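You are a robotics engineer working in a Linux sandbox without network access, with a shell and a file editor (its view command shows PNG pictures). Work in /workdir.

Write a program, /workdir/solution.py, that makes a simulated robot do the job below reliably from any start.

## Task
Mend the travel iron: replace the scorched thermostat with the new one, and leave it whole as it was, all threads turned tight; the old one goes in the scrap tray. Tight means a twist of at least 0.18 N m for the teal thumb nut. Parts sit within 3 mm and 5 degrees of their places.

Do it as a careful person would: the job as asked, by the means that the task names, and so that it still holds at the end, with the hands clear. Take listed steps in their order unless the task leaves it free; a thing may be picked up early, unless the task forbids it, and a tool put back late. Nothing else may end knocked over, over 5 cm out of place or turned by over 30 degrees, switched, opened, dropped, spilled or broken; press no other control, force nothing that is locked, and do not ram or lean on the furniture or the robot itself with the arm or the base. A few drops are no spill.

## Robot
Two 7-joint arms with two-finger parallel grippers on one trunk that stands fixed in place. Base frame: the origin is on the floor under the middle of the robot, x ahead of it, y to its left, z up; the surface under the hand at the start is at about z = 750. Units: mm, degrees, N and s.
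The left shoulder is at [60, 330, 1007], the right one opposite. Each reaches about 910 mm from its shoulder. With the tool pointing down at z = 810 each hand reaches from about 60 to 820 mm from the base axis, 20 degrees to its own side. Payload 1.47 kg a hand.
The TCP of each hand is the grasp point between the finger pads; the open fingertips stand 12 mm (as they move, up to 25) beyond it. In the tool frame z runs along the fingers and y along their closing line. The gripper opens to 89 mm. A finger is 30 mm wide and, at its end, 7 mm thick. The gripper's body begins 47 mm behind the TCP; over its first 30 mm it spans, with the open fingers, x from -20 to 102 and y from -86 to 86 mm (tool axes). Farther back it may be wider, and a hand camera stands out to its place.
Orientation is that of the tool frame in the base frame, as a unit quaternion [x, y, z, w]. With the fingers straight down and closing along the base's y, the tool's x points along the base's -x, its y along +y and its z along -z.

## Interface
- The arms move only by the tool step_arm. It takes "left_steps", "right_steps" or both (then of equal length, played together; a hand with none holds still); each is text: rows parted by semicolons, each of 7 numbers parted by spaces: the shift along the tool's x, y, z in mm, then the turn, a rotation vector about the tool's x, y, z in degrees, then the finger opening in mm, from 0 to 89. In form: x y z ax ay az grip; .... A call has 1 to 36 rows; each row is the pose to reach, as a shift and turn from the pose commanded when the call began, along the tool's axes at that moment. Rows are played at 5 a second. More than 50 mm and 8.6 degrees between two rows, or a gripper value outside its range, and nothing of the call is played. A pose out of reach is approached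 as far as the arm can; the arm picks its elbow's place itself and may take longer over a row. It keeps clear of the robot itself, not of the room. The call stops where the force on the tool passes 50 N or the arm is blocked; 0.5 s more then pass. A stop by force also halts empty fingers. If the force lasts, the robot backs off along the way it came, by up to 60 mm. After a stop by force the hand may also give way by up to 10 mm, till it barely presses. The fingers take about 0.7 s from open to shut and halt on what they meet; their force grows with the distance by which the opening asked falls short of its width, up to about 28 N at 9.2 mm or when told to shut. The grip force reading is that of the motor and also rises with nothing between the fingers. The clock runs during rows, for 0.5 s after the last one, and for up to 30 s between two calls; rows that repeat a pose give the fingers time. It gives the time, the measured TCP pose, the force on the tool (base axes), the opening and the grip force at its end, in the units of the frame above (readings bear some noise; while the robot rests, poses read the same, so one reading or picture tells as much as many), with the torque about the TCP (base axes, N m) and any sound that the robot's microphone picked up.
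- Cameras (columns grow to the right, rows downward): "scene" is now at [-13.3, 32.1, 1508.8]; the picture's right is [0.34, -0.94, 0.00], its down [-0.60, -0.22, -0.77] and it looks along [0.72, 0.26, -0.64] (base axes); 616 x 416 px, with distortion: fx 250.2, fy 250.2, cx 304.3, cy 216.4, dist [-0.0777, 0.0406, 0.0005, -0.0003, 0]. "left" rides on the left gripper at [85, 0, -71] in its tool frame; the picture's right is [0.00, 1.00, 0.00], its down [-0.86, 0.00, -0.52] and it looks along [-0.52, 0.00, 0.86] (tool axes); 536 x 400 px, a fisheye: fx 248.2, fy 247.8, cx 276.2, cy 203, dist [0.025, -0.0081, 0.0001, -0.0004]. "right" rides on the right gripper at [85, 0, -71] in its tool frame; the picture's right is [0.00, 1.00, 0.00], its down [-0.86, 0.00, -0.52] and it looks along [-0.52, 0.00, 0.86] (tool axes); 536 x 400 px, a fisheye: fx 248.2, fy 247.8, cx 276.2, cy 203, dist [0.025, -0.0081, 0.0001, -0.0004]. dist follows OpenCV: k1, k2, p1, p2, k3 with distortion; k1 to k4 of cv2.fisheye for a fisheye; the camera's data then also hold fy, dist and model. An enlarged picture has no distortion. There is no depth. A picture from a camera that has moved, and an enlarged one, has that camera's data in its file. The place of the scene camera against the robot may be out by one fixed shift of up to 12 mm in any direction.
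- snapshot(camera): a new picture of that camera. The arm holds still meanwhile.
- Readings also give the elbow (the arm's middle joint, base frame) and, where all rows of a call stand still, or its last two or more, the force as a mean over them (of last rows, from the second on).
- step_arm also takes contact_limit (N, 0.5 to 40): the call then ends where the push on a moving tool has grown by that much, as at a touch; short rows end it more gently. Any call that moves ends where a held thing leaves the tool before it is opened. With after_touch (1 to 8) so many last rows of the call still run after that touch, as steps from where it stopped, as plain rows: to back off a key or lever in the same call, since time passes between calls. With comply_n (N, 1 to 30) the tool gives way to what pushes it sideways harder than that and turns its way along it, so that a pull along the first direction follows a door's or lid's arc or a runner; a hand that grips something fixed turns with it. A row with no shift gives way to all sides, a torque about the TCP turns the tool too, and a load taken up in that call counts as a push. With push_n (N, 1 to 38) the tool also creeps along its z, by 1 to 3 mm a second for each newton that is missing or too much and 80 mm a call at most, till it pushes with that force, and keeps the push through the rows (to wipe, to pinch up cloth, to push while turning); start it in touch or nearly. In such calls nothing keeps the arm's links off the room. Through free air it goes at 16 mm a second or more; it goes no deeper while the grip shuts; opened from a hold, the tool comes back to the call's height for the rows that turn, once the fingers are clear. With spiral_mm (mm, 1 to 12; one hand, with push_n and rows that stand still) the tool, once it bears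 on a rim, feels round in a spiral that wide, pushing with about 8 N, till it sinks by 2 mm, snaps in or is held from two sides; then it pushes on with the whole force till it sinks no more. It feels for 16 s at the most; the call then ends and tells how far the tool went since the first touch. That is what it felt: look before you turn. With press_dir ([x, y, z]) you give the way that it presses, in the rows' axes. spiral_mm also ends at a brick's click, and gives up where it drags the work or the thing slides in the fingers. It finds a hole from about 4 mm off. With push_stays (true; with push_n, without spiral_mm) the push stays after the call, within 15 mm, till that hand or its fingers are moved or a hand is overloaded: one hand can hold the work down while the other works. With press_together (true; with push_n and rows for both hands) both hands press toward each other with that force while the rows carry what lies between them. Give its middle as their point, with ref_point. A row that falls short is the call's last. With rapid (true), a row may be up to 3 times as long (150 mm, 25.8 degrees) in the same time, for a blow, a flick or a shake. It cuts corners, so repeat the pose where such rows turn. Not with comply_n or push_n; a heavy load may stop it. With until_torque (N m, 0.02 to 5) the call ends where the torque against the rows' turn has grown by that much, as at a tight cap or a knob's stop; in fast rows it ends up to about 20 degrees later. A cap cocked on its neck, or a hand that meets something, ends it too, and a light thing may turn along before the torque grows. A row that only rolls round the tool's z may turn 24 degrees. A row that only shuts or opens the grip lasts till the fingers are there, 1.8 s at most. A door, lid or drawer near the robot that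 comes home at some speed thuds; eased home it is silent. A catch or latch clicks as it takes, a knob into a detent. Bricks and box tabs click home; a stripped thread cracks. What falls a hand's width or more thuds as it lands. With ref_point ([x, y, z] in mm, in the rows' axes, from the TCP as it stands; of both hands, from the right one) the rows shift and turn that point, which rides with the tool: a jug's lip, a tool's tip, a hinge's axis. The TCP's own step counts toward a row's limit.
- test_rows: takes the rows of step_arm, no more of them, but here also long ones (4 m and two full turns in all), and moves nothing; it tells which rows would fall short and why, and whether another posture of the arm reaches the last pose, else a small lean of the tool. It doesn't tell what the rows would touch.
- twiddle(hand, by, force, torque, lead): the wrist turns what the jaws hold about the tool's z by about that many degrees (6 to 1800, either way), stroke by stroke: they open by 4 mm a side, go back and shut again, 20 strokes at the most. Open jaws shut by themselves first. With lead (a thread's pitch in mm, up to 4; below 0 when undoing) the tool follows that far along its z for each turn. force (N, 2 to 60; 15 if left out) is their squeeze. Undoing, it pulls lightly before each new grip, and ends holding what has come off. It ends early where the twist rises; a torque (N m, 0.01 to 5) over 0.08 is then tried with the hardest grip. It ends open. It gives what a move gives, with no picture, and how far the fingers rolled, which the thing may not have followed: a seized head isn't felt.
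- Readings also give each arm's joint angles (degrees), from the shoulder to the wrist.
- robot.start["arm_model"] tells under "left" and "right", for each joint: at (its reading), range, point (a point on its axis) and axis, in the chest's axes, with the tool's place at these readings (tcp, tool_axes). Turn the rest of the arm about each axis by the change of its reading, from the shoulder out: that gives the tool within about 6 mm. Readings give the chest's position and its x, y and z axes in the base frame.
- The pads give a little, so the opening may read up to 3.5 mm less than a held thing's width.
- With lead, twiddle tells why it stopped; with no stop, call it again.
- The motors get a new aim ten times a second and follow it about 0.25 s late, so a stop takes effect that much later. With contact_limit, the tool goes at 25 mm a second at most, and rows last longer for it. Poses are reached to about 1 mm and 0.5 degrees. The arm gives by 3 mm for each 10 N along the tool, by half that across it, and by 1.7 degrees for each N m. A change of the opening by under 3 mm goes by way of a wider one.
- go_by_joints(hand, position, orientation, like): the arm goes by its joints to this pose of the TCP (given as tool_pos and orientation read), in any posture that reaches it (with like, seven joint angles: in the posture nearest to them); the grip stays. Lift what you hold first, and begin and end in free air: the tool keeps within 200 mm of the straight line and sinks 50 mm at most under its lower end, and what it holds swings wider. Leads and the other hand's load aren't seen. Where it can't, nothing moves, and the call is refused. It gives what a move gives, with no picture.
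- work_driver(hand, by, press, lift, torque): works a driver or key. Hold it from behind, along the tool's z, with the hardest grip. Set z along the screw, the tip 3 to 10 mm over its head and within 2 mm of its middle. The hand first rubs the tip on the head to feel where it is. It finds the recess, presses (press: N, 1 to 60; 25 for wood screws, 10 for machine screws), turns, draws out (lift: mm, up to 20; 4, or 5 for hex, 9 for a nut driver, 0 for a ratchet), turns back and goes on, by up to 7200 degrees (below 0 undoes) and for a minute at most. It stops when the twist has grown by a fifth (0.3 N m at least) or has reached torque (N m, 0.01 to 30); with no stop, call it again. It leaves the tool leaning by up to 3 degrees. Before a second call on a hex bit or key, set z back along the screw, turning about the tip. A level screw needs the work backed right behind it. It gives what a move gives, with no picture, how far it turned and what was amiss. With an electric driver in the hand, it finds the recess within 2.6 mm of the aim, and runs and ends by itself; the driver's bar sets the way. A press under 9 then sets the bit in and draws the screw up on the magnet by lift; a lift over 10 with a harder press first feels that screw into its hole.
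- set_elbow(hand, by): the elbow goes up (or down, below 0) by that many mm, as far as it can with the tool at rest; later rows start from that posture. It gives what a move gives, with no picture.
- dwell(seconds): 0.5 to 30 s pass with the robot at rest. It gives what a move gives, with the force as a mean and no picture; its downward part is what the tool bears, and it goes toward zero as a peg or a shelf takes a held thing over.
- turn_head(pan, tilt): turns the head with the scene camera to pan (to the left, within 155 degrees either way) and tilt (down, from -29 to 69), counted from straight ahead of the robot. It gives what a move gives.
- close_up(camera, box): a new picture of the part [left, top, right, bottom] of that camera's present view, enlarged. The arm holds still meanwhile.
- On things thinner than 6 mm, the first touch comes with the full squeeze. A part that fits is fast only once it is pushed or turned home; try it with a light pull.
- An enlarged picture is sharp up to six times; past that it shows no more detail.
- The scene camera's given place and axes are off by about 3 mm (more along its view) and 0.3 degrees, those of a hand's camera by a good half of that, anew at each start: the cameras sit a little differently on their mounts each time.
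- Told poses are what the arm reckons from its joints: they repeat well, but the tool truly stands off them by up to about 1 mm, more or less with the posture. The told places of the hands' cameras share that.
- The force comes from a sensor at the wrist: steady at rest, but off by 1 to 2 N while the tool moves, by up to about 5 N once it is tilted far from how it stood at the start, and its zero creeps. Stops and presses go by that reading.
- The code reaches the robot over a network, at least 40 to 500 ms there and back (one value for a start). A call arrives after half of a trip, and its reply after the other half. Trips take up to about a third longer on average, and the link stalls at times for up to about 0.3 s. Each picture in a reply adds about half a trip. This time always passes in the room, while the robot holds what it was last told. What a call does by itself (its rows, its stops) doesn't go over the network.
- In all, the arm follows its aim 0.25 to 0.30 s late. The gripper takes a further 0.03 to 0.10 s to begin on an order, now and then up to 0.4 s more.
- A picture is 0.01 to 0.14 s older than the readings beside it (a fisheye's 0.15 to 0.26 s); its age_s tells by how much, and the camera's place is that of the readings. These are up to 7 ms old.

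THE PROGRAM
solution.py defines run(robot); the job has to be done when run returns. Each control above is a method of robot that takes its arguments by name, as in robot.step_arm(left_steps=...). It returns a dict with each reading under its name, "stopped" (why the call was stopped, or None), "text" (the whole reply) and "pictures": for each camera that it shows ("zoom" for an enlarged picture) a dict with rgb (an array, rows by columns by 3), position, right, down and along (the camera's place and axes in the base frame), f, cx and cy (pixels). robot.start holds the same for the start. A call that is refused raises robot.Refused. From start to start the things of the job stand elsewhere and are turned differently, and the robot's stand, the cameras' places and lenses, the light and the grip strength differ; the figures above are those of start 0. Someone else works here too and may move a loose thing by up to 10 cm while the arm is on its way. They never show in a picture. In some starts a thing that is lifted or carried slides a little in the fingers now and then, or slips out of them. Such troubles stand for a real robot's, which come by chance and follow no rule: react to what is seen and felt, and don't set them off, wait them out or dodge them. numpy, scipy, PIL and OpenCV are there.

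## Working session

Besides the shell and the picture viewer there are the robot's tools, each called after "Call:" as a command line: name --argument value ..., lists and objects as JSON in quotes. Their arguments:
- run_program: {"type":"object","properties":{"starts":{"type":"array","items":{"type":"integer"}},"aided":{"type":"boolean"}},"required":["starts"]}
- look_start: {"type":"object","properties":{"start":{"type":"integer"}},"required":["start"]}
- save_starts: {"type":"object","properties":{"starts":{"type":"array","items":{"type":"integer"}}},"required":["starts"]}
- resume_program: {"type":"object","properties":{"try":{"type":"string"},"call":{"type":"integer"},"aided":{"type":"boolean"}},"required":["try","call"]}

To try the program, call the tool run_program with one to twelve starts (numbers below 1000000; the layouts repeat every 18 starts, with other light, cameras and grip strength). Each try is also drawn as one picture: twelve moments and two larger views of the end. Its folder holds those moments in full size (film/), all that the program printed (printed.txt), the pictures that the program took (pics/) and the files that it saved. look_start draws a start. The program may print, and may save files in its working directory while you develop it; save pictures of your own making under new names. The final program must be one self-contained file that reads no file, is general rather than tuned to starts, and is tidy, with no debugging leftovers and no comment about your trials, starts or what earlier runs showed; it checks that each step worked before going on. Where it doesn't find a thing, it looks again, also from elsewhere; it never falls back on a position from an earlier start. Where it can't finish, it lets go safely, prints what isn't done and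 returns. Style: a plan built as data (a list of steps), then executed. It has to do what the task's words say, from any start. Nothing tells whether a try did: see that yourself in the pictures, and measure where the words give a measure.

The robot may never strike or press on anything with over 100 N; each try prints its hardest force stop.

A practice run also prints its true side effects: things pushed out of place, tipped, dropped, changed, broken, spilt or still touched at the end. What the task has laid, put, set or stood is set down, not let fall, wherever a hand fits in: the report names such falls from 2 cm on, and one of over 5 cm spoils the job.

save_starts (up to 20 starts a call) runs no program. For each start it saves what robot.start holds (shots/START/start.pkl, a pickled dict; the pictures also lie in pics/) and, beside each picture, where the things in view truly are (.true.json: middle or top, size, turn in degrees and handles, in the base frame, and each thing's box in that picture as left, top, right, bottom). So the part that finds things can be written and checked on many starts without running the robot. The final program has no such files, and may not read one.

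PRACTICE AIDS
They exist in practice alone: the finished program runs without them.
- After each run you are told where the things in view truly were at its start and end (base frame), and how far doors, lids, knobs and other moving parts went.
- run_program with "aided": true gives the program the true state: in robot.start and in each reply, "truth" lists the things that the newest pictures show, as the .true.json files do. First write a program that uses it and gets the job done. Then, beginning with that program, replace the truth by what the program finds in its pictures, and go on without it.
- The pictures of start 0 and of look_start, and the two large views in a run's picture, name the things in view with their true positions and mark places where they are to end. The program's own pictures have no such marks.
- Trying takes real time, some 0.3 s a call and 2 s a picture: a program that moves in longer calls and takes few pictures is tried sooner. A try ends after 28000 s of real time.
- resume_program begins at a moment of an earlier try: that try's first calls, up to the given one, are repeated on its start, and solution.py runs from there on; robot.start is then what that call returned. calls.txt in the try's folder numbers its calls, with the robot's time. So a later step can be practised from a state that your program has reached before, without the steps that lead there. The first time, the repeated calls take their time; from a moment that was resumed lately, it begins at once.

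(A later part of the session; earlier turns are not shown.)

```bash
mkdir -p /workdir/dev && cd /workdir && cat > dev/base.py <<'EOF'
import numpy as np, cv2, pickle
from scipy.spatial.transform import Rotation as Rot, Slerp
from PIL import Image

def down(yaw=0.0, tilt=0.0, roll=0.0):
    """Tool pointing down, turned by yaw about base z; tilt>0 leans fingers away (toward tool -x)."""
    R0 = np.diag([-1.0, 1.0, -1.0])
    return Rot.from_euler('z', yaw, degrees=True).as_matrix() @ R0 @ Rot.from_euler('y', -tilt, degrees=True).as_matrix() @ Rot.from_euler('x', roll, degrees=True).as_matrix()

class Bot:
    def __init__(s, robot):
        s.r = robot; s.last = robot.start; s.n = 0
        s.grip = {h: min(89.0, robot.start[h + '_width']) for h in ('left', 'right')}
        for h in s.grip:
            if robot.start[h + '_grasp_force'] > 8: s.grip[h] = 0.0
    def note(s, rep):
        if 'left_tool_pos' in rep: s.last = rep
        return rep
    def pose(s, h):
        return np.array(s.last[h + '_tool_pos'], float), Rot.from_quat(s.last[h + '_orientation']).as_matrix()
    def show(s, h, tag=''):
        L = s.last
        extra = [l for l in L['text'].split('\n') if not l.startswith(('left_', 'right_', 'chest', 'head', 'clock'))]
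        print(tag, 't', L['clock'], 'p', L[h + '_tool_pos'], 'q', L[h + '_orientation'], 'F', L[h + '_wrist_force'], 'M', L[h + '_moment'], 'w', L[h + '_width'], 'g', L[h + '_grasp_force'], 'J', L[h + '_joint angles'], 'stop', L['stopped'], extra)
    def rows(s, h, p, R, g, mm, deg):
        p0, R0 = s.pose(h)
        d = R0.T @ (np.asarray(p, float) - p0)
        rv = Rot.from_matrix(R0.T @ R).as_rotvec(degrees=True)
        n = int(max(1, np.ceil(np.linalg.norm(d) / mm), np.ceil(np.linalg.norm(rv) / deg)))
        return [list(d * k / n) + list(rv * k / n) + [g] for k in range(1, n + 1)]
    def play(s, h, rows, **kw):
        txt = '; '.join(' '.join('%.3f' % v for v in r) for r in rows)
        return s.note(s.r.step_arm(**{h + '_steps': txt}, **kw))
    def move(s, h, p=None, R=None, g=None, mm=35, deg=8, hold=0, **kw):
        p0, R0 = s.pose(h)
        p = p0 if p is None else p; R = R0 if R is None else R
        if g is not None: s.grip[h] = g
        while True:
            rows = s.rows(h, p, R, s.grip[h], mm, deg)
            rows += [rows[-1]] * hold
            rep = s.play(h, rows[:36], **kw)
            if len(rows) <= 36 or rep['stopped']: return rep
    def setgrip(s, h, g, n=1):
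        s.grip[h] = g
        return s.play(h, [[0] * 6 + [g]] * n)
    def keep(s, name, pic):
        pic = dict(pic); pic['state'] = {k: v for k, v in s.last.items() if k not in ('pictures', 'text', 'arm_model')}
        pickle.dump(pic, open(name + '.pkl', 'wb')); Image.fromarray(pic['rgb']).save(name + '.png')
        return pic
    def snap(s, cam, name):
        rep = s.r.snapshot(camera=cam); p = dict(rep['pictures'][cam]); p['truth'] = rep.get('truth')
        return s.keep(name, p)
    def zoom(s, cam, box, name):
        rep = s.r.close_up(camera=cam, box=[int(round(v)) for v in box]); p = dict(rep['pictures']['zoom']); p['truth'] = rep.get('truth')
        return s.keep(name, p)
    def zoom_at(s, cam, pic, P, half, name):
        u, v = project(pic, P)
        H, W = pic['rgb'].shape[:2]
        return s.zoom(cam, [max(0, u - half), max(0, v - half * .75), min(W, u + half), min(H, v + half * .75)], name)

def project(pic, P):
    P = np.asarray(P, float)
    d = P - pic['position']
    x, y, z = d @ pic['right'], d @ pic['down'], d @ pic['along']
    k = pic.get('dist'); m = pic.get('model')
    if m == 'fisheye':
        r = np.hypot(x, y) + 1e-9; th = np.arctan2(r, z)
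        td = th * (1 + k[0] * th**2 + k[1] * th**4 + k[2] * th**6 + k[3] * th**8)
        a, b = td * x / r, td * y / r
    else:
        a, b = x / z, y / z
        if m == 'radial':
            r2 = a * a + b * b; q = 1 + k[0] * r2 + k[1] * r2**2 + k[4] * r2**3
            a, b = a * q + 2 * k[2] * a * b + k[3] * (r2 + 2 * a * a), b * q + k[2] * (r2 + 2 * b * b) + 2 * k[3] * a * b
    return np.stack([pic['f'] * a + pic['cx'], pic.get('fy', pic['f']) * b + pic['cy']], -1)
EOF
cat > dev/e1.py <<'EOF'

def run(robot):
    b = Bot(robot)
    print(robot.start.get('truth'))
    b.move('right', [330, -380, 1074]); b.show('right')
    b.move('left', [330, 520, 1074]); b.show('left')
    r = b.note(robot.turn_head(pan=5, tilt=42)); print(r['text'], r['pictures'].keys())
    s = b.snap('scene', 'a_scene')
    z = b.zoom_at('scene', s, [643, 152, 810], 45, 'a_iron')
    print({k: (v if k != 'rgb' else v.shape) for k, v in z.items() if k not in ('state','truth')})
    b.zoom_at('scene', s, [900, 30, 900], 62, 'a_poster')
    b.move('left', [640, 60, 1000], down(0, 45)); b.show('left')
    s = b.snap('left', 'b_left')
    b.zoom('left', [140, 100, 420, 310], 'b_poster')
    b.move('left', [620, 152, 960], down(0, 0)); b.show('left')
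    s = b.snap('left', 'c_left')
    b.zoom_at('left', s, [643, 152, 810], 130, 'c_iron')
    b.move('left', [500, 152, 920], down(0, 30)); b.show('left')
    s = b.snap('left', 'd_left')
    b.zoom_at('left', s, [643, 152, 810], 130, 'd_iron')
    b.move('left', [330, 420, 1074], down()); b.show('left')
    b.move('right', [461, -129, 860], down()); b.show('right')
    s = b.snap('right', 'e_right')
    b.zoom_at('right', s, [461, -129, 770], 50, 'e_new')
    b.move('right', [461, -129, 860], down(80)); b.show('right')
    s = b.snap('right', 'f_right')
    b.zoom_at('right', s, [461, -129, 770], 50, 'f_new')
EOF
cat dev/base.py dev/e1.py > solution.py
```

```text
(no output)
```

Call:
run_program --starts '[0]' --aided true

```text
start 0: the program ran to its end; ended at 26 s after 22 calls; force stops 0; side effects: none; picture: runs/002_start0/film.png
truly, at the start (base frame, mm): new thermostat middle [461.0, -129.0, 770.0], turned 174.0 degrees; teal iron skirt middle [643.0, 152.0, 780.0], turned -90.0 degrees; grey heat wheel middle [643.0, 130.0, 805.0], turned -90.0 degrees; blue water tank middle [643.0, 193.0, 814.0], turned -90.0 degrees; white iron handle middle [643.0, 133.0, 828.0], turned -90.0 degrees; teal thumb nut middle [643.0, 182.0, 867.0], turned -90.0 degrees; scrap tray top [562.0, -122.0, 754.0], turned -2.0 degrees; scrap tray middle [562.0, -122.0, 762.0], turned -2.0 degrees; iron soleplate middle [643.0, 152.0, 813.0], turned -90.0 degrees
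truly, at the end (base frame, mm): new thermostat middle [461.0, -129.0, 770.0], turned 174.0 degrees; teal iron skirt middle [643.0, 152.0, 780.0], turned -90.0 degrees; grey heat wheel middle [643.0, 130.0, 805.0], turned -90.0 degrees; blue water tank middle [643.0, 193.0, 814.0], turned -90.0 degrees; white iron handle middle [643.0, 133.0, 828.0], turned -90.0 degrees; teal thumb nut middle [643.0, 182.0, 867.0], turned -90.0 degrees; scrap tray top [562.0, -122.0, 754.0], turned -2.0 degrees; scrap tray middle [562.0, -122.0, 762.0], turned -2.0 degrees; iron soleplate middle [643.0, 152.0, 813.0], turned -90.0 degrees
0.0]
left_moment: [0.02, -0.01, 0.0]
left_width: 88.8
left_grasp_force: 0.0
left_joint angles: [59.3, -70.5, -46.1, 121.0, -47.4, 112.8, -162.7]
left_elbow: [-41.9, 576.0, 1139.0]
right_tool_pos: [329.4, -379.9, 1073.9]
right_orientation: [0.0, 1.0, 0.0, 0.0]
right_wrist_force: [0.0, -0.3, -0.1]
right_moment: [0.05, 0.0, 0.0]
right_width: 88.8
right_grasp_force: 0.0
right_joint angles: [58.5, -60.4, -37.4, 130.8, -32.6, 101.5, -149.5]
right_elbow: [-34.9, -545.9, 1187.9]
chest position: [-0.1, -0.1, 1007.2]
chest axes: [[1.0, 0.0, 0.0], [0.0, 1.0, 0.0], [0.0, 0.0, 1.0]]
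head pan, tilt: [5.0, 42.0] dict_keys([])
{'position': array([  -9.8,    8. , 1505.3]), 'right': array([ 0.0863, -0.9963,  0.    ]), 'down': array([-0.6664, -0.0578, -0.7433]), 'along': array([ 0.7405,  0.0642, -0.6689]), 'f': 1545.9, 'cx': 447.1, 'cy': 89.7, 'age_s': 0.036, 'rgb': (417, 616, 3)}
 t 10.9 p [639.7, 59.7, 999.1] q [0.002, 0.925, 0.0, 0.381] F [0.3, 0.3, -0.4] M [-0.04, -0.03, -0.06] w 88.8 g 0.0 J [144.5, -32.4, -103.5, 109.9, -84.6, 48.3, -97.4] stop None ["left joints allow a turn about the tool's z of: [70.0, -270.0]"]
 t 13.3 p [620.2, 151.7, 961.1] q [-0.001, 1.0, -0.003, 0.002] F [0.3, -0.2, 0.2] M [0.02, 0.04, 0.0] w 88.8 g 0.1 J [147.2, -49.2, -102.3, 84.6, -48.0, 84.0, -134.8] stop None ["left joints allow a turn about the tool's z of: [40.0, -330.0]"]
 t 15.4 p [499.8, 152.9, 919.6] q [-0.001, 0.966, 0.003, 0.257] F [0.6, 0.6, -0.5] M [-0.07, 0.02, -0.05] w 88.8 g 0.0 J [103.0, -33.4, -73.7, 139.8, -74.1, 45.7, -101.6] stop None ["left joints allow a turn about the tool's z of: [70.0, -290.0]"]
 t 18.9 p [330.3, 419.7, 1073.6] q [0.002, 1.0, -0.002, 0.0] F [0.1, -0.3, 0.3] M [0.04, 0.01, 0.0] w 88.8 g 0.0 J [64.1, -68.0, -40.7, 128.1, -39.6, 108.7, -148.9] stop None ["left joints allow a turn about the tool's z of: [70.0, -360.0]"]
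 t 21.9 p [461.3, -128.6, 860.5] q [0.001, 1.0, 0.0, -0.001] F [0.1, -0.4, 0.1] M [0.06, -0.01, 0.0] w 88.8 g 0.0 J [135.6, -15.5, -107.3, 129.6, -20.1, 47.6, -138.3] stop None ["right joints allow a turn about the tool's z of: [320.0, -60.0]"]
 t 25.3 p [461.2, -129.9, 859.8] q [-0.597, 0.802, 0.001, 0.003] F [0.1, 0.1, -0.3] M [-0.02, 0.01, 0.0] w 88.8 g 0.1 J [134.7, -97.2, -71.5, 123.6, -85.9, 109.1, -175.5] stop None ['right hand out of reach, approached as far as the arm can: row 11 (row 11: joint 7 at its end (1 is at the shoulder); short by 0.0 mm and 7.0 degrees)', "right joints allow a turn about the tool's z of: [350.0, 0.0]"]
```

```bash
cd /workdir; ls -R runs/002_start0; cat runs/002_start0/calls.txt | cut -c1-200; head -c 2500 runs/002_start0/printed.txt
```

```text
runs/002_start0:
a_iron.pkl
a_iron.png
a_poster.pkl
a_poster.png
a_scene.pkl
a_scene.png
b_left.pkl
b_left.png
b_poster.pkl
b_poster.png
c_iron.pkl
c_iron.png
c_left.pkl
c_left.png
calls.txt
d_iron.pkl
d_iron.png
d_left.pkl
d_left.png
e_new.pkl
e_new.png
e_right.pkl
e_right.png
f_new.pkl
f_new.png
f_right.pkl
f_right.png
film
film.png
pics
printed.txt
solution.py

runs/002_start0/film:
00_0s.png
01_6s.png
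02_6s.png
03_6s.png
04_6s.png
05_11s.png
06_11s.png
07_19s.png
08_19s.png
09_25s.png
10_25s.png
11_26s.png

runs/002_start0/pics:
000_left.json
000_left.png
000_right.json
000_right.png
000_scene.json
000_scene.png
005_scene.json
005_scene.png
006_zoom.json
006_zoom.png
007_zoom.json
007_zoom.png
009_left.json
009_left.png
010_zoom.json
010_zoom.png
013_left.json
013_left.png
014_zoom.json
014_zoom.png
016_left.json
016_left.png
017_zoom.json
017_zoom.png
021_right.json
021_right.png
022_zoom.json
022_zoom.png
025_right.json
025_right.png
026_zoom.json
026_zoom.png
1 2.3 s step_arm
2 4.7 s step_arm
3 6.0 s turn_head
4 6.0 s snapshot
5 6.3 s close_up
6 6.6 s close_up
7 10.9 s step_arm
8 11.0 s snapshot
9 11.2 s close_up
10 13.3 s step_arm
11 13.3 s snapshot
12 13.6 s close_up
13 15.4 s step_arm
14 15.5 s snapshot
15 15.7 s close_up
16 18.9 s step_arm
17 21.9 s step_arm
18 21.9 s snapshot
19 22.2 s close_up
20 25.3 s step_arm
21 25.4 s snapshot
22 25.6 s close_up
[{'name': 'new thermostat', 'centre': [461.0, -129.0, 770.0], 'size': [34.0, 22.0, 40.0], 'yaw': 174.0, 'tilt': 0, 'foot_top_z': [750.0, 789.0]}, {'name': 'teal iron skirt', 'centre': [643.0, 152.0, 780.0], 'size': [177.0, 90.0, 35.0], 'yaw': -90.0, 'tilt': 0, 'foot_top_z': [763.0, 798.0]}, {'name': 'grey heat wheel', 'centre': [643.0, 130.0, 805.0], 'size': [34.0, 33.0, 14.0], 'yaw': -90.0, 'tilt': 0, 'foot_top_z': [798.0, 812.0]}, {'name': 'blue water tank', 'centre': [643.0, 193.0, 814.0], 'size': [73.0, 43.0, 32.0], 'yaw': -90.0, 'tilt': 0, 'foot_top_z': [798.0, 830.0]}, {'name': 'white iron handle', 'centre': [643.0, 133.0, 828.0], 'size': [134.0, 32.0, 60.0], 'yaw': -90.0, 'tilt': 0, 'foot_top_z': [798.0, 858.0]}, {'name': 'teal thumb nut', 'centre': [643.0, 182.0, 867.0], 'size': [27.0, 27.0, 18.0], 'yaw':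 -90.0, 'tilt': 0, 'foot_top_z': [858.0, 876.0]}, {'name': 'scrap tray', 'top': [562.0, -122.0, 754.0], 'size': [104.0, 74.0], 'yaw': -2.0}, {'name': 'scrap tray', 'centre': [562.0, -122.0, 762.0], 'size': [110.0, 80.0, 25.0], 'yaw': -2.0, 'tilt': 0, 'foot_top_z': [750.0, 775.0]}, {'name': 'iron soleplate', 'centre': [643.0, 152.0, 813.0], 'size': [180.0, 92.0, 111.0], 'yaw': -90.0, 'tilt': 0, 'foot_top_z': [758.0, 869.0]}]
 t 2.3 p [329.4, -379.9, 1073.9] q [0.0, 1.0, 0.001, 0.001] F [0.0, 0.0, -0.1] M [0.01, 0.0, 0.0] w 88.8 g 0.0 J [58.5, -60.4, -37.4, 130.8, -32.6, 101.5, -149.5] stop None ["right joints allow a turn about the tool's z of: [360.0, -80.0]"]
 t 4.7 p [329.3, 520.3, 1073.5] q [0.0, 1.0, -0.003, 0.001] F [-0.1, 0.1, 0.3] M [-0.01, -0.01, 0.01] w 88.8 g 0.0 J [59.3, -70.6, -46.1, 120.9, -47.3, 112.8, -162.7] stop None ["left joints allow a turn about the tool's z of: [40.0, -360.0]"]
clock: 6.0
left_tool_pos: [329.3, 520.2, 1073.6]
left_orientation: [-0.001, 1.0, -0.001, 0.001]
left_wrist_force: [0.0, -0.1, 0.0]
left_moment: [0.02, -0.01, 0.0]
left_width: 88.8
left_grasp_force: 0.0
left_joint angles: [59.3, -70.5, -46.1, 121.0, -47.4, 112.8, -162.7]
left_elbow: [-41.9, 576.0, 1139.0]
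right_tool_pos: [329.4, -379.9, 1073.9]
right_orientation: [0.0, 1.0, 0.0, 0.0]
right_wrist_force: [0.0, -0.3, -0.1]
right_moment: [0.05, 0.0, 0.0]
right_width: 88.8
right_grasp_force: 0.0
right_joint angles: [58.5, -60.4, -37.4, 130.8, -32.6, 101.5, -149.5]
right_elbow: [-34.9, -545.9, 1187.9]
chest position: [-0.1, -0.1, 1007.2]
chest axes: [[1.0, 0.0, 0.0], [0.0, 1.0, 0.0], [0.0, 0.0, 1.0]]
head pan, tilt: [5.0, 42.0] dict_keys([])
{'position': array
```

View /workdir/runs/002_start0/film.png

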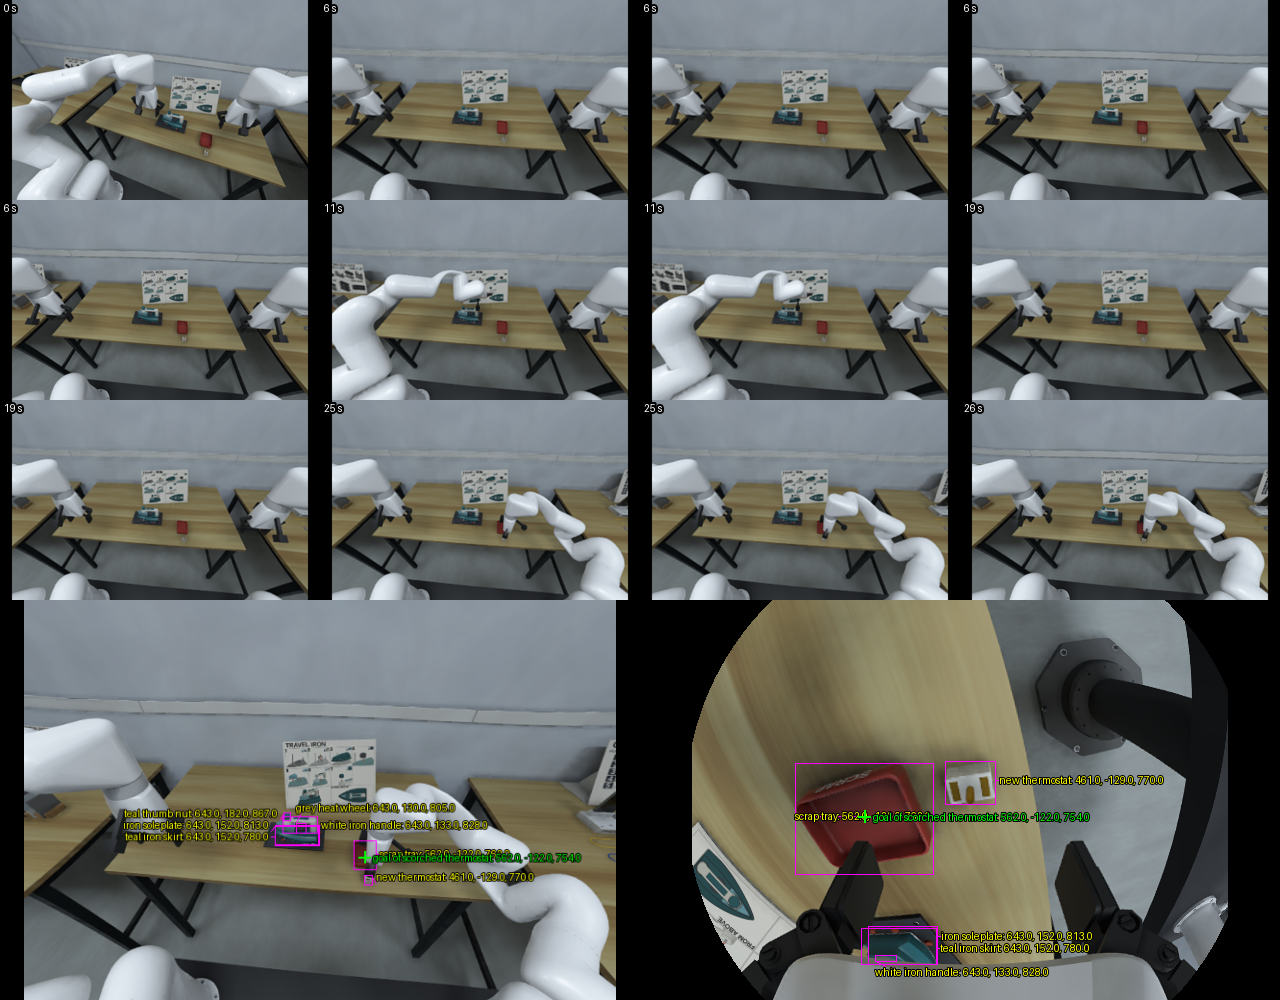

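View /workdir/runs/002_start0/a_poster.png

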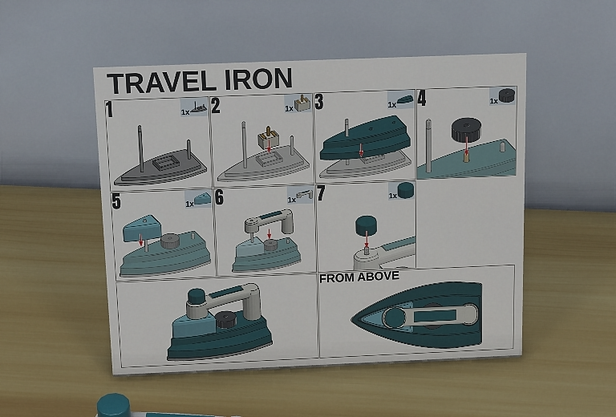

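```bash
cd /workdir; cat > dev/mont.py <<'EOF'
import sys
from PIL import Image, ImageDraw
out=sys.argv[1]; cols=int(sys.argv[2]); fs=sys.argv[3:]
ims=[]
for f in fs:
    r=f.endswith(':r'); f=f[:-2] if r else f
    im=Image.open(f).convert('RGB')
    if r: im=im.rotate(180)
    ImageDraw.Draw(im).text((3,3),f.split('/')[-1],fill=(255,255,0))
    ims.append(im)
w=max(i.width for i in ims);h=max(i.height for i in ims)
M=Image.new('RGB',(w*cols,h*((len(ims)+cols-1)//cols)))
for k,i in enumerate(ims): M.paste(i,(k%cols*w,k//cols*h))
M.save(out)
EOF
cd runs/002_start0; python3 ../../dev/mont.py /tmp/m.png 3 b_poster.png:r a_iron.png c_iron.png:r d_iron.png:r e_new.png:r f_new.png:r
```

```text
(no output)
```

View /tmp/m.png

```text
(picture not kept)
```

```bash
cd /workdir && cat > dev/e2.py <<'EOF'

def tr(p, *names):
    for t in p.get('truth') or []:
        if any(n in t['name'] for n in names): print('   TRUE', {k: v for k, v in t.items() if k != 'box'})

def run(robot):
    b = Bot(robot); L = 'left'
    X, Y = 643, 152
    b.move('right', [330, -380, 1074])
    R = down(90)
    b.move(L, [500, 330, 900], R); b.show(L)
    for g in (89, 60, 40, 22, 0):
        b.move(L, [500, 330, 790], R, g=g, hold=4)
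        b.move(L, [500, 330, 750], R, mm=2, contact_limit=3); b.show(L, 'touch %d' % g)
    b.move(L, [500, 330, 960], R, g=89)
    b.move(L, [X, Y + 30, 960], R); b.show(L)
    s = b.snap(L, 'a'); b.zoom_at(L, s, [X, Y, 820], 130, 'a_z')
    b.move(L, [X, Y + 30, 920], R, g=45)
    b.move(L, [X, Y + 30, 886], R, mm=5, contact_limit=5); b.show(L)
    b.setgrip(L, 0); b.show(L, 'shut')
    s = b.snap(L, 'b'); tr(s, 'nut')
    for k in range(8):
        r = b.note(robot.twiddle(hand=L, by=-360, force=30, lead=-2, torque=0.6)); b.show(L, 'tw')
        print({k: v for k, v in r.items() if not k.startswith(('left', 'right', 'text', 'chest', 'truth'))})
        s = b.snap(L, 'c%d' % k); tr(s, 'nut')
        if r['left_grasp_force'] > 3 and r['left_width'] < 29: break
EOF
cat dev/base.py dev/e2.py > solution.py
```

```text
(no output)
```

Call:
run_program --starts '[0]' --aided true

```text
start 0: the program ran to its end; ended at 256 s after 34 calls; force stops 0; side effects: travel iron nut is still touched; picture: runs/003_start0/film.png
truly, at the start (base frame, mm): new thermostat middle [461.0, -129.0, 770.0], turned 174.0 degrees; teal iron skirt middle [643.0, 152.0, 780.0], turned -90.0 degrees; grey heat wheel middle [643.0, 130.0, 805.0], turned -90.0 degrees; blue water tank middle [643.0, 193.0, 814.0], turned -90.0 degrees; white iron handle middle [643.0, 133.0, 828.0], turned -90.0 degrees; teal thumb nut middle [643.0, 182.0, 867.0], turned -90.0 degrees; scrap tray top [562.0, -122.0, 754.0], turned -2.0 degrees; scrap tray middle [562.0, -122.0, 762.0], turned -2.0 degrees; iron soleplate middle [643.0, 152.0, 813.0], turned -90.0 degrees
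truly, at the end (base frame, mm): new thermostat middle [461.0, -129.0, 770.0], turned 174.0 degrees; teal iron skirt middle [644.0, 151.0, 780.0], turned -90.0 degrees; grey heat wheel middle [644.0, 129.0, 805.0], turned -90.0 degrees; blue water tank middle [644.0, 192.0, 814.0], turned -90.0 degrees; white iron handle middle [644.0, 132.0, 828.0], turned -90.0 degrees; teal thumb nut middle [644.0, 181.0, 879.0], turned 108.0 degrees; scrap tray top [562.0, -122.0, 754.0], turned -2.0 degrees; iron soleplate middle [643.0, 151.0, 813.0], turned -90.0 degrees; leaflet middle [934.0, 28.0, 883.0], turned -81.0 degrees; scrap tray middle [562.0, -122.0, 762.0], turned -2.0 degrees
1.2, -48.9, -116.9, 84.7, -43.5, 75.6, 129.0] stop None ['fingers rolled: -360.0', 'strokes: 3']
{'stopped': None, 'clock': 135.2, 'head pan, tilt': [19.9, 39.8], 'fingers rolled': -360.0, 'strokes': 3, 'pictures': {}}
   TRUE {'name': 'teal thumb nut', 'centre': [643.0, 183.0, 870.0], 'size': [27.0, 27.0, 18.0], 'yaw': -93.0, 'tilt': 0, 'foot_top_z': [861.0, 879.0]}
tw t 169.5 p [642.9, 182.9, 891.8] q [0.705, 0.709, -0.009, -0.013] F [0.2, 0.0, 0.2] M [-0.01, 0.03, -0.01] w 40.5 g 0.1 J [151.0, -48.9, -116.6, 84.7, -43.5, 75.6, 128.9] stop None ['fingers rolled: -360.0', 'strokes: 3']
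{'stopped': None, 'clock': 169.5, 'head pan, tilt': [19.9, 39.8], 'fingers rolled': -360.0, 'strokes': 3, 'pictures': {}}
   TRUE {'name': 'teal thumb nut', 'centre': [643.0, 183.0, 871.0], 'size': [27.0, 27.0, 18.0], 'yaw': -95.0, 'tilt': 0, 'foot_top_z': [862.0, 880.0]}
tw t 203.9 p [643.0, 182.6, 893.3] q [0.705, 0.709, -0.009, -0.011] F [0.1, -0.1, 0.1] M [0.0, 0.02, -0.01] w 40.5 g 0.0 J [150.8, -48.6, -116.5, 85.0, -43.4, 75.3, 129.0] stop None ['fingers rolled: -360.0', 'strokes: 3']
{'stopped': None, 'clock': 203.9, 'head pan, tilt': [19.9, 39.8], 'fingers rolled': -360.0, 'strokes': 3, 'pictures': {}}
   TRUE {'name': 'teal thumb nut', 'centre': [643.0, 183.0, 872.0], 'size': [27.0, 27.0, 18.0], 'yaw': -97.0, 'tilt': 0, 'foot_top_z': [863.0, 881.0]}
tw t 238.6 p [644.0, 181.4, 894.7] q [0.705, 0.709, -0.009, -0.007] F [-0.1, 0.1, 0.4] M [-0.03, -0.02, -0.01] w 39.9 g 0.1 J [150.7, -48.5, -116.4, 85.1, -43.3, 74.9, 129.0] stop None ['fingers rolled: -360.0', 'strokes: 3']
{'stopped': None, 'clock': 238.6, 'head pan, tilt': [19.9, 39.8], 'fingers rolled': -360.0, 'strokes': 3, 'pictures': {}}
   TRUE {'name': 'teal thumb nut', 'centre': [644.0, 182.0, 873.0], 'size': [27.0, 27.0, 18.0], 'yaw': -101.0, 'tilt': 0, 'foot_top_z': [864.0, 882.0]}
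tw t 256.0 p [643.0, 181.8, 901.1] q [0.496, 0.868, -0.008, -0.008] F [0.3, 0.1, 0.1] M [-0.03, 0.03, -0.01] w 26.4 g 28.4 J [152.4, -45.1, -120.4, 85.4, -38.8, 73.4, 157.0] stop it has come off its thread and is still held ['fingers rolled: -210.0', 'strokes: 2', 'stopped: it has come off its thread and is still held']
{'stopped': 'it has come off its thread and is still held', 'clock': 256.0, 'head pan, tilt': [19.9, 39.8], 'fingers rolled': -210.0, 'strokes': 2, 'pictures': {}}
   TRUE {'name': 'teal thumb nut', 'centre': [644.0, 181.0, 879.0], 'size': [27.0, 27.0, 18.0], 'yaw': 108.0, 'tilt': 2, 'foot_top_z': [870.0, 889.0]}
```

```bash
cd /workdir/runs/003_start0; grep -v "^{" printed.txt | cut -c1-260 | head -22; cat calls.txt | tr '\n' ';'; python3 ../../dev/mont.py /tmp/m.png 3 a_z.png:r b.png:r c7.png:r
```

```text
 t 5.3 p [499.5, 330.3, 900.3] q [0.707, -0.707, 0.001, 0.001] F [0.3, 0.0, 0.2] M [-0.01, 0.04, 0.0] w 88.8 g 0.0 J [84.4, -8.3, -83.1, 129.4, -10.2, 52.0, -82.3] stop None ["left joints allow a turn about the tool's z of: [130.0, -260.0]"]
touch 89 t 11.5 p [500.3, 330.3, 761.0] q [-0.706, 0.708, 0.002, 0.0] F [0.2, 0.2, 0.4] M [-0.01, 0.01, 0.0] w 88.8 g 0.1 J [125.6, -28.3, -127.4, 132.6, -39.8, 36.4, -61.6] stop stopped in row 17 (left hand): the force on the tool changed by as much as was as
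touch 60 t 16.2 p [500.5, 329.6, 769.9] q [0.709, -0.705, 0.001, 0.002] F [0.5, 0.1, 1.1] M [0.01, 0.06, 0.0] w 60.0 g 0.0 J [123.2, -27.7, -124.7, 132.8, -38.7, 37.3, -62.0] stop stopped in row 13 (left hand): the force on the tool changed by as much as was a
touch 40 t 20.7 p [500.1, 330.0, 773.4] q [-0.706, 0.709, 0.002, 0.003] F [0.0, 0.2, 0.9] M [-0.02, 0.05, -0.01] w 39.9 g 0.1 J [122.3, -27.3, -123.6, 133.0, -39.3, 37.8, -61.8] stop stopped in row 11 (left hand): the force on the tool changed by as much as wa
touch 22 t 25.0 p [499.8, 329.8, 774.1] q [-0.707, 0.708, 0.0, -0.002] F [-0.1, 0.2, 0.6] M [0.0, 0.01, 0.0] w 21.9 g 0.1 J [121.2, -27.9, -122.6, 132.8, -39.1, 38.3, -62.1] stop stopped in row 10 (left hand): the force on the tool changed by as much as was as
touch 0 t 29.4 p [499.6, 329.8, 773.5] q [0.708, -0.706, 0.002, -0.001] F [0.0, 0.3, 0.5] M [-0.03, 0.01, 0.0] w 0.0 g 22.5 J [120.8, -28.0, -122.3, 133.1, -40.1, 37.9, -61.1] stop stopped in row 11 (left hand): the force on the tool changed by as much as was 
 t 33.2 p [642.7, 181.5, 959.9] q [-0.706, 0.708, 0.001, -0.002] F [0.1, 0.5, 0.2] M [-0.06, 0.0, 0.0] w 88.8 g 0.1 J [153.5, -40.1, -120.4, 81.0, -34.3, 78.5, -56.3] stop None ["left joints allow a turn about the tool's z of: [130.0, -240.0]"]
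 t 37.4 p [643.2, 181.7, 885.8] q [-0.707, 0.708, 0.001, 0.004] F [0.2, -0.1, 0.0] M [0.01, 0.03, 0.01] w 45.3 g 0.1 J [153.3, -43.4, -123.7, 88.6, -38.3, 68.7, -53.4] stop None ["left joints allow a turn about the tool's z of: [130.0, -240.0]"]
shut t 38.7 p [642.9, 182.0, 886.0] q [0.709, -0.705, 0.0, -0.004] F [-1.1, 0.2, 0.3] M [0.05, 0.01, 0.0] w 26.7 g 28.0 J [153.2, -43.3, -123.7, 88.7, -38.3, 68.7, -53.0] stop None ["left joints allow a turn about the tool's z of: [130.0, -240.0]"]
   TRUE {'name': 'teal thumb nut', 'centre': [644.0, 182.0, 867.0], 'size': [27.0, 27.0, 18.0], 'yaw': -91.0, 'tilt': 0, 'foot_top_z': [858.0, 876.0]}
tw t 65.0 p [641.8, 182.5, 888.1] q [0.705, 0.71, -0.001, -0.009] F [-0.2, 0.2, 0.0] M [-0.04, -0.03, 0.0] w 40.5 g 0.0 J [157.0, -40.7, -129.3, 87.7, -33.2, 68.5, 124.2] stop None ['fingers rolled: -360.0', 'strokes: 3']
   TRUE {'name': 'teal thumb nut', 'centre': [642.0, 182.0, 868.0], 'size': [27.0, 27.0, 18.0], 'yaw': -91.0, 'tilt': 0, 'foot_top_z': [859.0, 877.0]}
tw t 99.9 p [641.9, 183.1, 889.3] q [0.705, 0.709, -0.005, -0.014] F [-0.4, 0.0, 0.2] M [0.0, -0.06, -0.01] w 39.6 g 0.0 J [152.3, -46.7, -119.7, 85.8, -41.3, 73.7, 128.1] stop None ['fingers rolled: -360.0', 'strokes: 3']
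   TRUE {'name': 'teal thumb nut', 'centre': [642.0, 183.0, 869.0], 'size': [27.0, 27.0, 18.0], 'yaw': -92.0, 'tilt': 0, 'foot_top_z': [860.0, 878.0]}
tw t 135.2 p [642.7, 183.0, 890.4] q [0.704, 0.71, -0.009, -0.015] F [-0.2, -0.2, 0.3] M [0.03, -0.03, 0.0] w 40.5 g 0.1 J [151.2, -48.9, -116.9, 84.7, -43.5, 75.6, 129.0] stop None ['fingers rolled: -360.0', 'strokes: 3']
   TRUE {'name': 'teal thumb nut', 'centre': [643.0, 183.0, 870.0], 'size': [27.0, 27.0, 18.0], 'yaw': -93.0, 'tilt': 0, 'foot_top_z': [861.0, 879.0]}
tw t 169.5 p [642.9, 182.9, 891.8] q [0.705, 0.709, -0.009, -0.013] F [0.2, 0.0, 0.2] M [-0.01, 0.03, -0.01] w 40.5 g 0.1 J [151.0, -48.9, -116.6, 84.7, -43.5, 75.6, 128.9] stop None ['fingers rolled: -360.0', 'strokes: 3']
   TRUE {'name': 'teal thumb nut', 'centre': [643.0, 183.0, 871.0], 'size': [27.0, 27.0, 18.0], 'yaw': -95.0, 'tilt': 0, 'foot_top_z': [862.0, 880.0]}
tw t 203.9 p [643.0, 182.6, 893.3] q [0.705, 0.709, -0.009, -0.011] F [0.1, -0.1, 0.1] M [0.0, 0.02, -0.01] w 40.5 g 0.0 J [150.8, -48.6, -116.5, 85.0, -43.4, 75.3, 129.0] stop None ['fingers rolled: -360.0', 'strokes: 3']
   TRUE {'name': 'teal thumb nut', 'centre': [643.0, 183.0, 872.0], 'size': [27.0, 27.0, 18.0], 'yaw': -97.0, 'tilt': 0, 'foot_top_z': [863.0, 881.0]}
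tw t 238.6 p [644.0, 181.4, 894.7] q [0.705, 0.709, -0.009, -0.007] F [-0.1, 0.1, 0.4] M [-0.03, -0.02, -0.01] w 39.9 g 0.1 J [150.7, -48.5, -116.4, 85.1, -43.3, 74.9, 129.0] stop None ['fingers rolled: -360.0', 'strokes: 3']
   TRUE {'name': 'teal thumb nut', 'centre': [644.0, 182.0, 873.0], 'size': [27.0, 27.0, 18.0], 'yaw': -101.0, 'tilt': 0, 'foot_top_z': [864.0, 882.0]}
1 2.3 s step_arm;2 5.3 s step_arm;3 7.5 s step_arm;4 11.5 s step_arm;5 13.2 s step_arm;6 16.2 s step_arm;7 17.9 s step_arm;8 20.7 s step_arm;9 22.4 s step_arm;10 25.0 s step_arm;11 26.6 s step_arm;12 29.4 s step_arm;13 31.4 s step_arm;14 33.2 s step_arm;15 33.3 s snapshot;16 33.6 s close_up;17 35.4 s step_arm;18 37.4 s step_arm;19 38.7 s step_arm;20 38.8 s snapshot;21 65.0 s twiddle;22 65.1 s snapshot;23 99.9 s twiddle;24 100.0 s snapshot;25 135.2 s twiddle;26 135.3 s snapshot;27 169.5 s twiddle;28 169.5 s snapshot;29 203.9 s twiddle;30 204.0 s snapshot;31 238.6 s twiddle;32 238.7 s snapshot;33 256.0 s twiddle;34 256.1 s snapshot;Traceback (most recent call last):
  File "/workdir/runs/003_start0/../../dev/mont.py", line 7, in <module>
    im=Image.open(f).convert('RGB')
       ~~~~~~~~~~^^^
    fp = builtins.open(filename, "rb")
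FileNotFoundError: [Errno 2] No such file or directory: 'c7.png'
```

View /tmp/m.png

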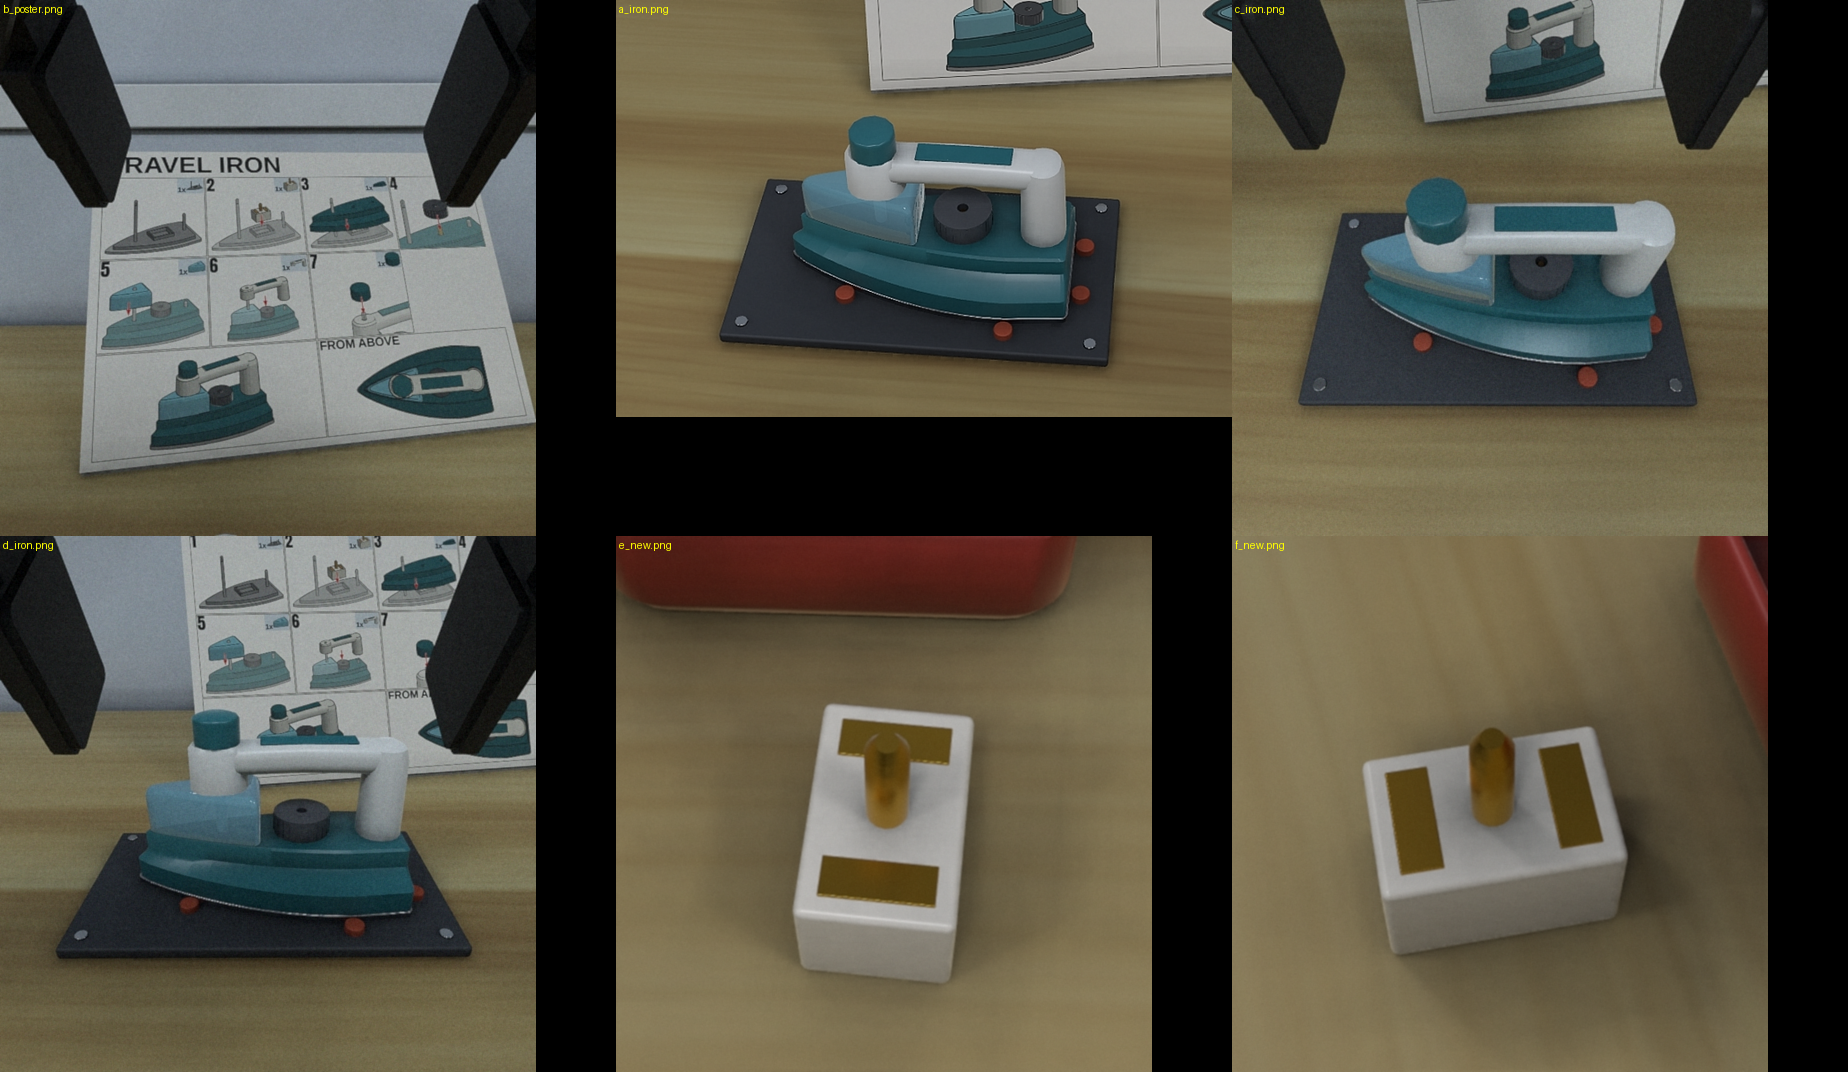

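```bash
cd /workdir && cat > dev/ortho.py <<'EOF'
import sys; sys.path.insert(0,'dev')
from base import *
xs=np.arange(1200,150,-4.); ys=np.arange(900,-800,-4.)
P=np.stack(np.broadcast_arrays(xs[:,None],ys[None,:],750.),-1)
T=[]
for s in range(18):
    d=pickle.load(open(f'shots/{s}/start.pkl','rb'))
    out=None
    for c in ('scene','left','right'):
        p=d['pictures'][c]; uv=project(p,P).astype(np.float32)
        im=cv2.remap(p['rgb'],uv[...,0],uv[...,1],cv2.INTER_LINEAR)
        if out is None: out=im
        else:
            f=out.astype(float); sat=(f.max(-1)-f.min(-1))/(f.max(-1)+1)
            g=im.astype(float); s2=(g.max(-1)-g.min(-1))/(g.max(-1)+20)
            m=(sat<0.12)&(f.max(-1)>110)&(s2>0.25)&(P[...,0]<800); out[m]=im[m]
    out=np.ascontiguousarray(out)
    for x in range(200,1200,200):
        for y in range(-600,900,200): cv2.circle(out,((900-y)//4,(1200-x)//4),1,(255,0,255) if y else (0,255,0),-1)
    cv2.putText(out,str(s),(5,20),0,.6,(255,255,0),2); T.append(out)
T+= [T[0]*0]*2
Image.fromarray(np.vstack([np.hstack(T[i:i+4]) for i in range(0,20,4)])).save('/tmp/m.png')
EOF
python3 dev/ortho.py
```

```text
(no output)
```

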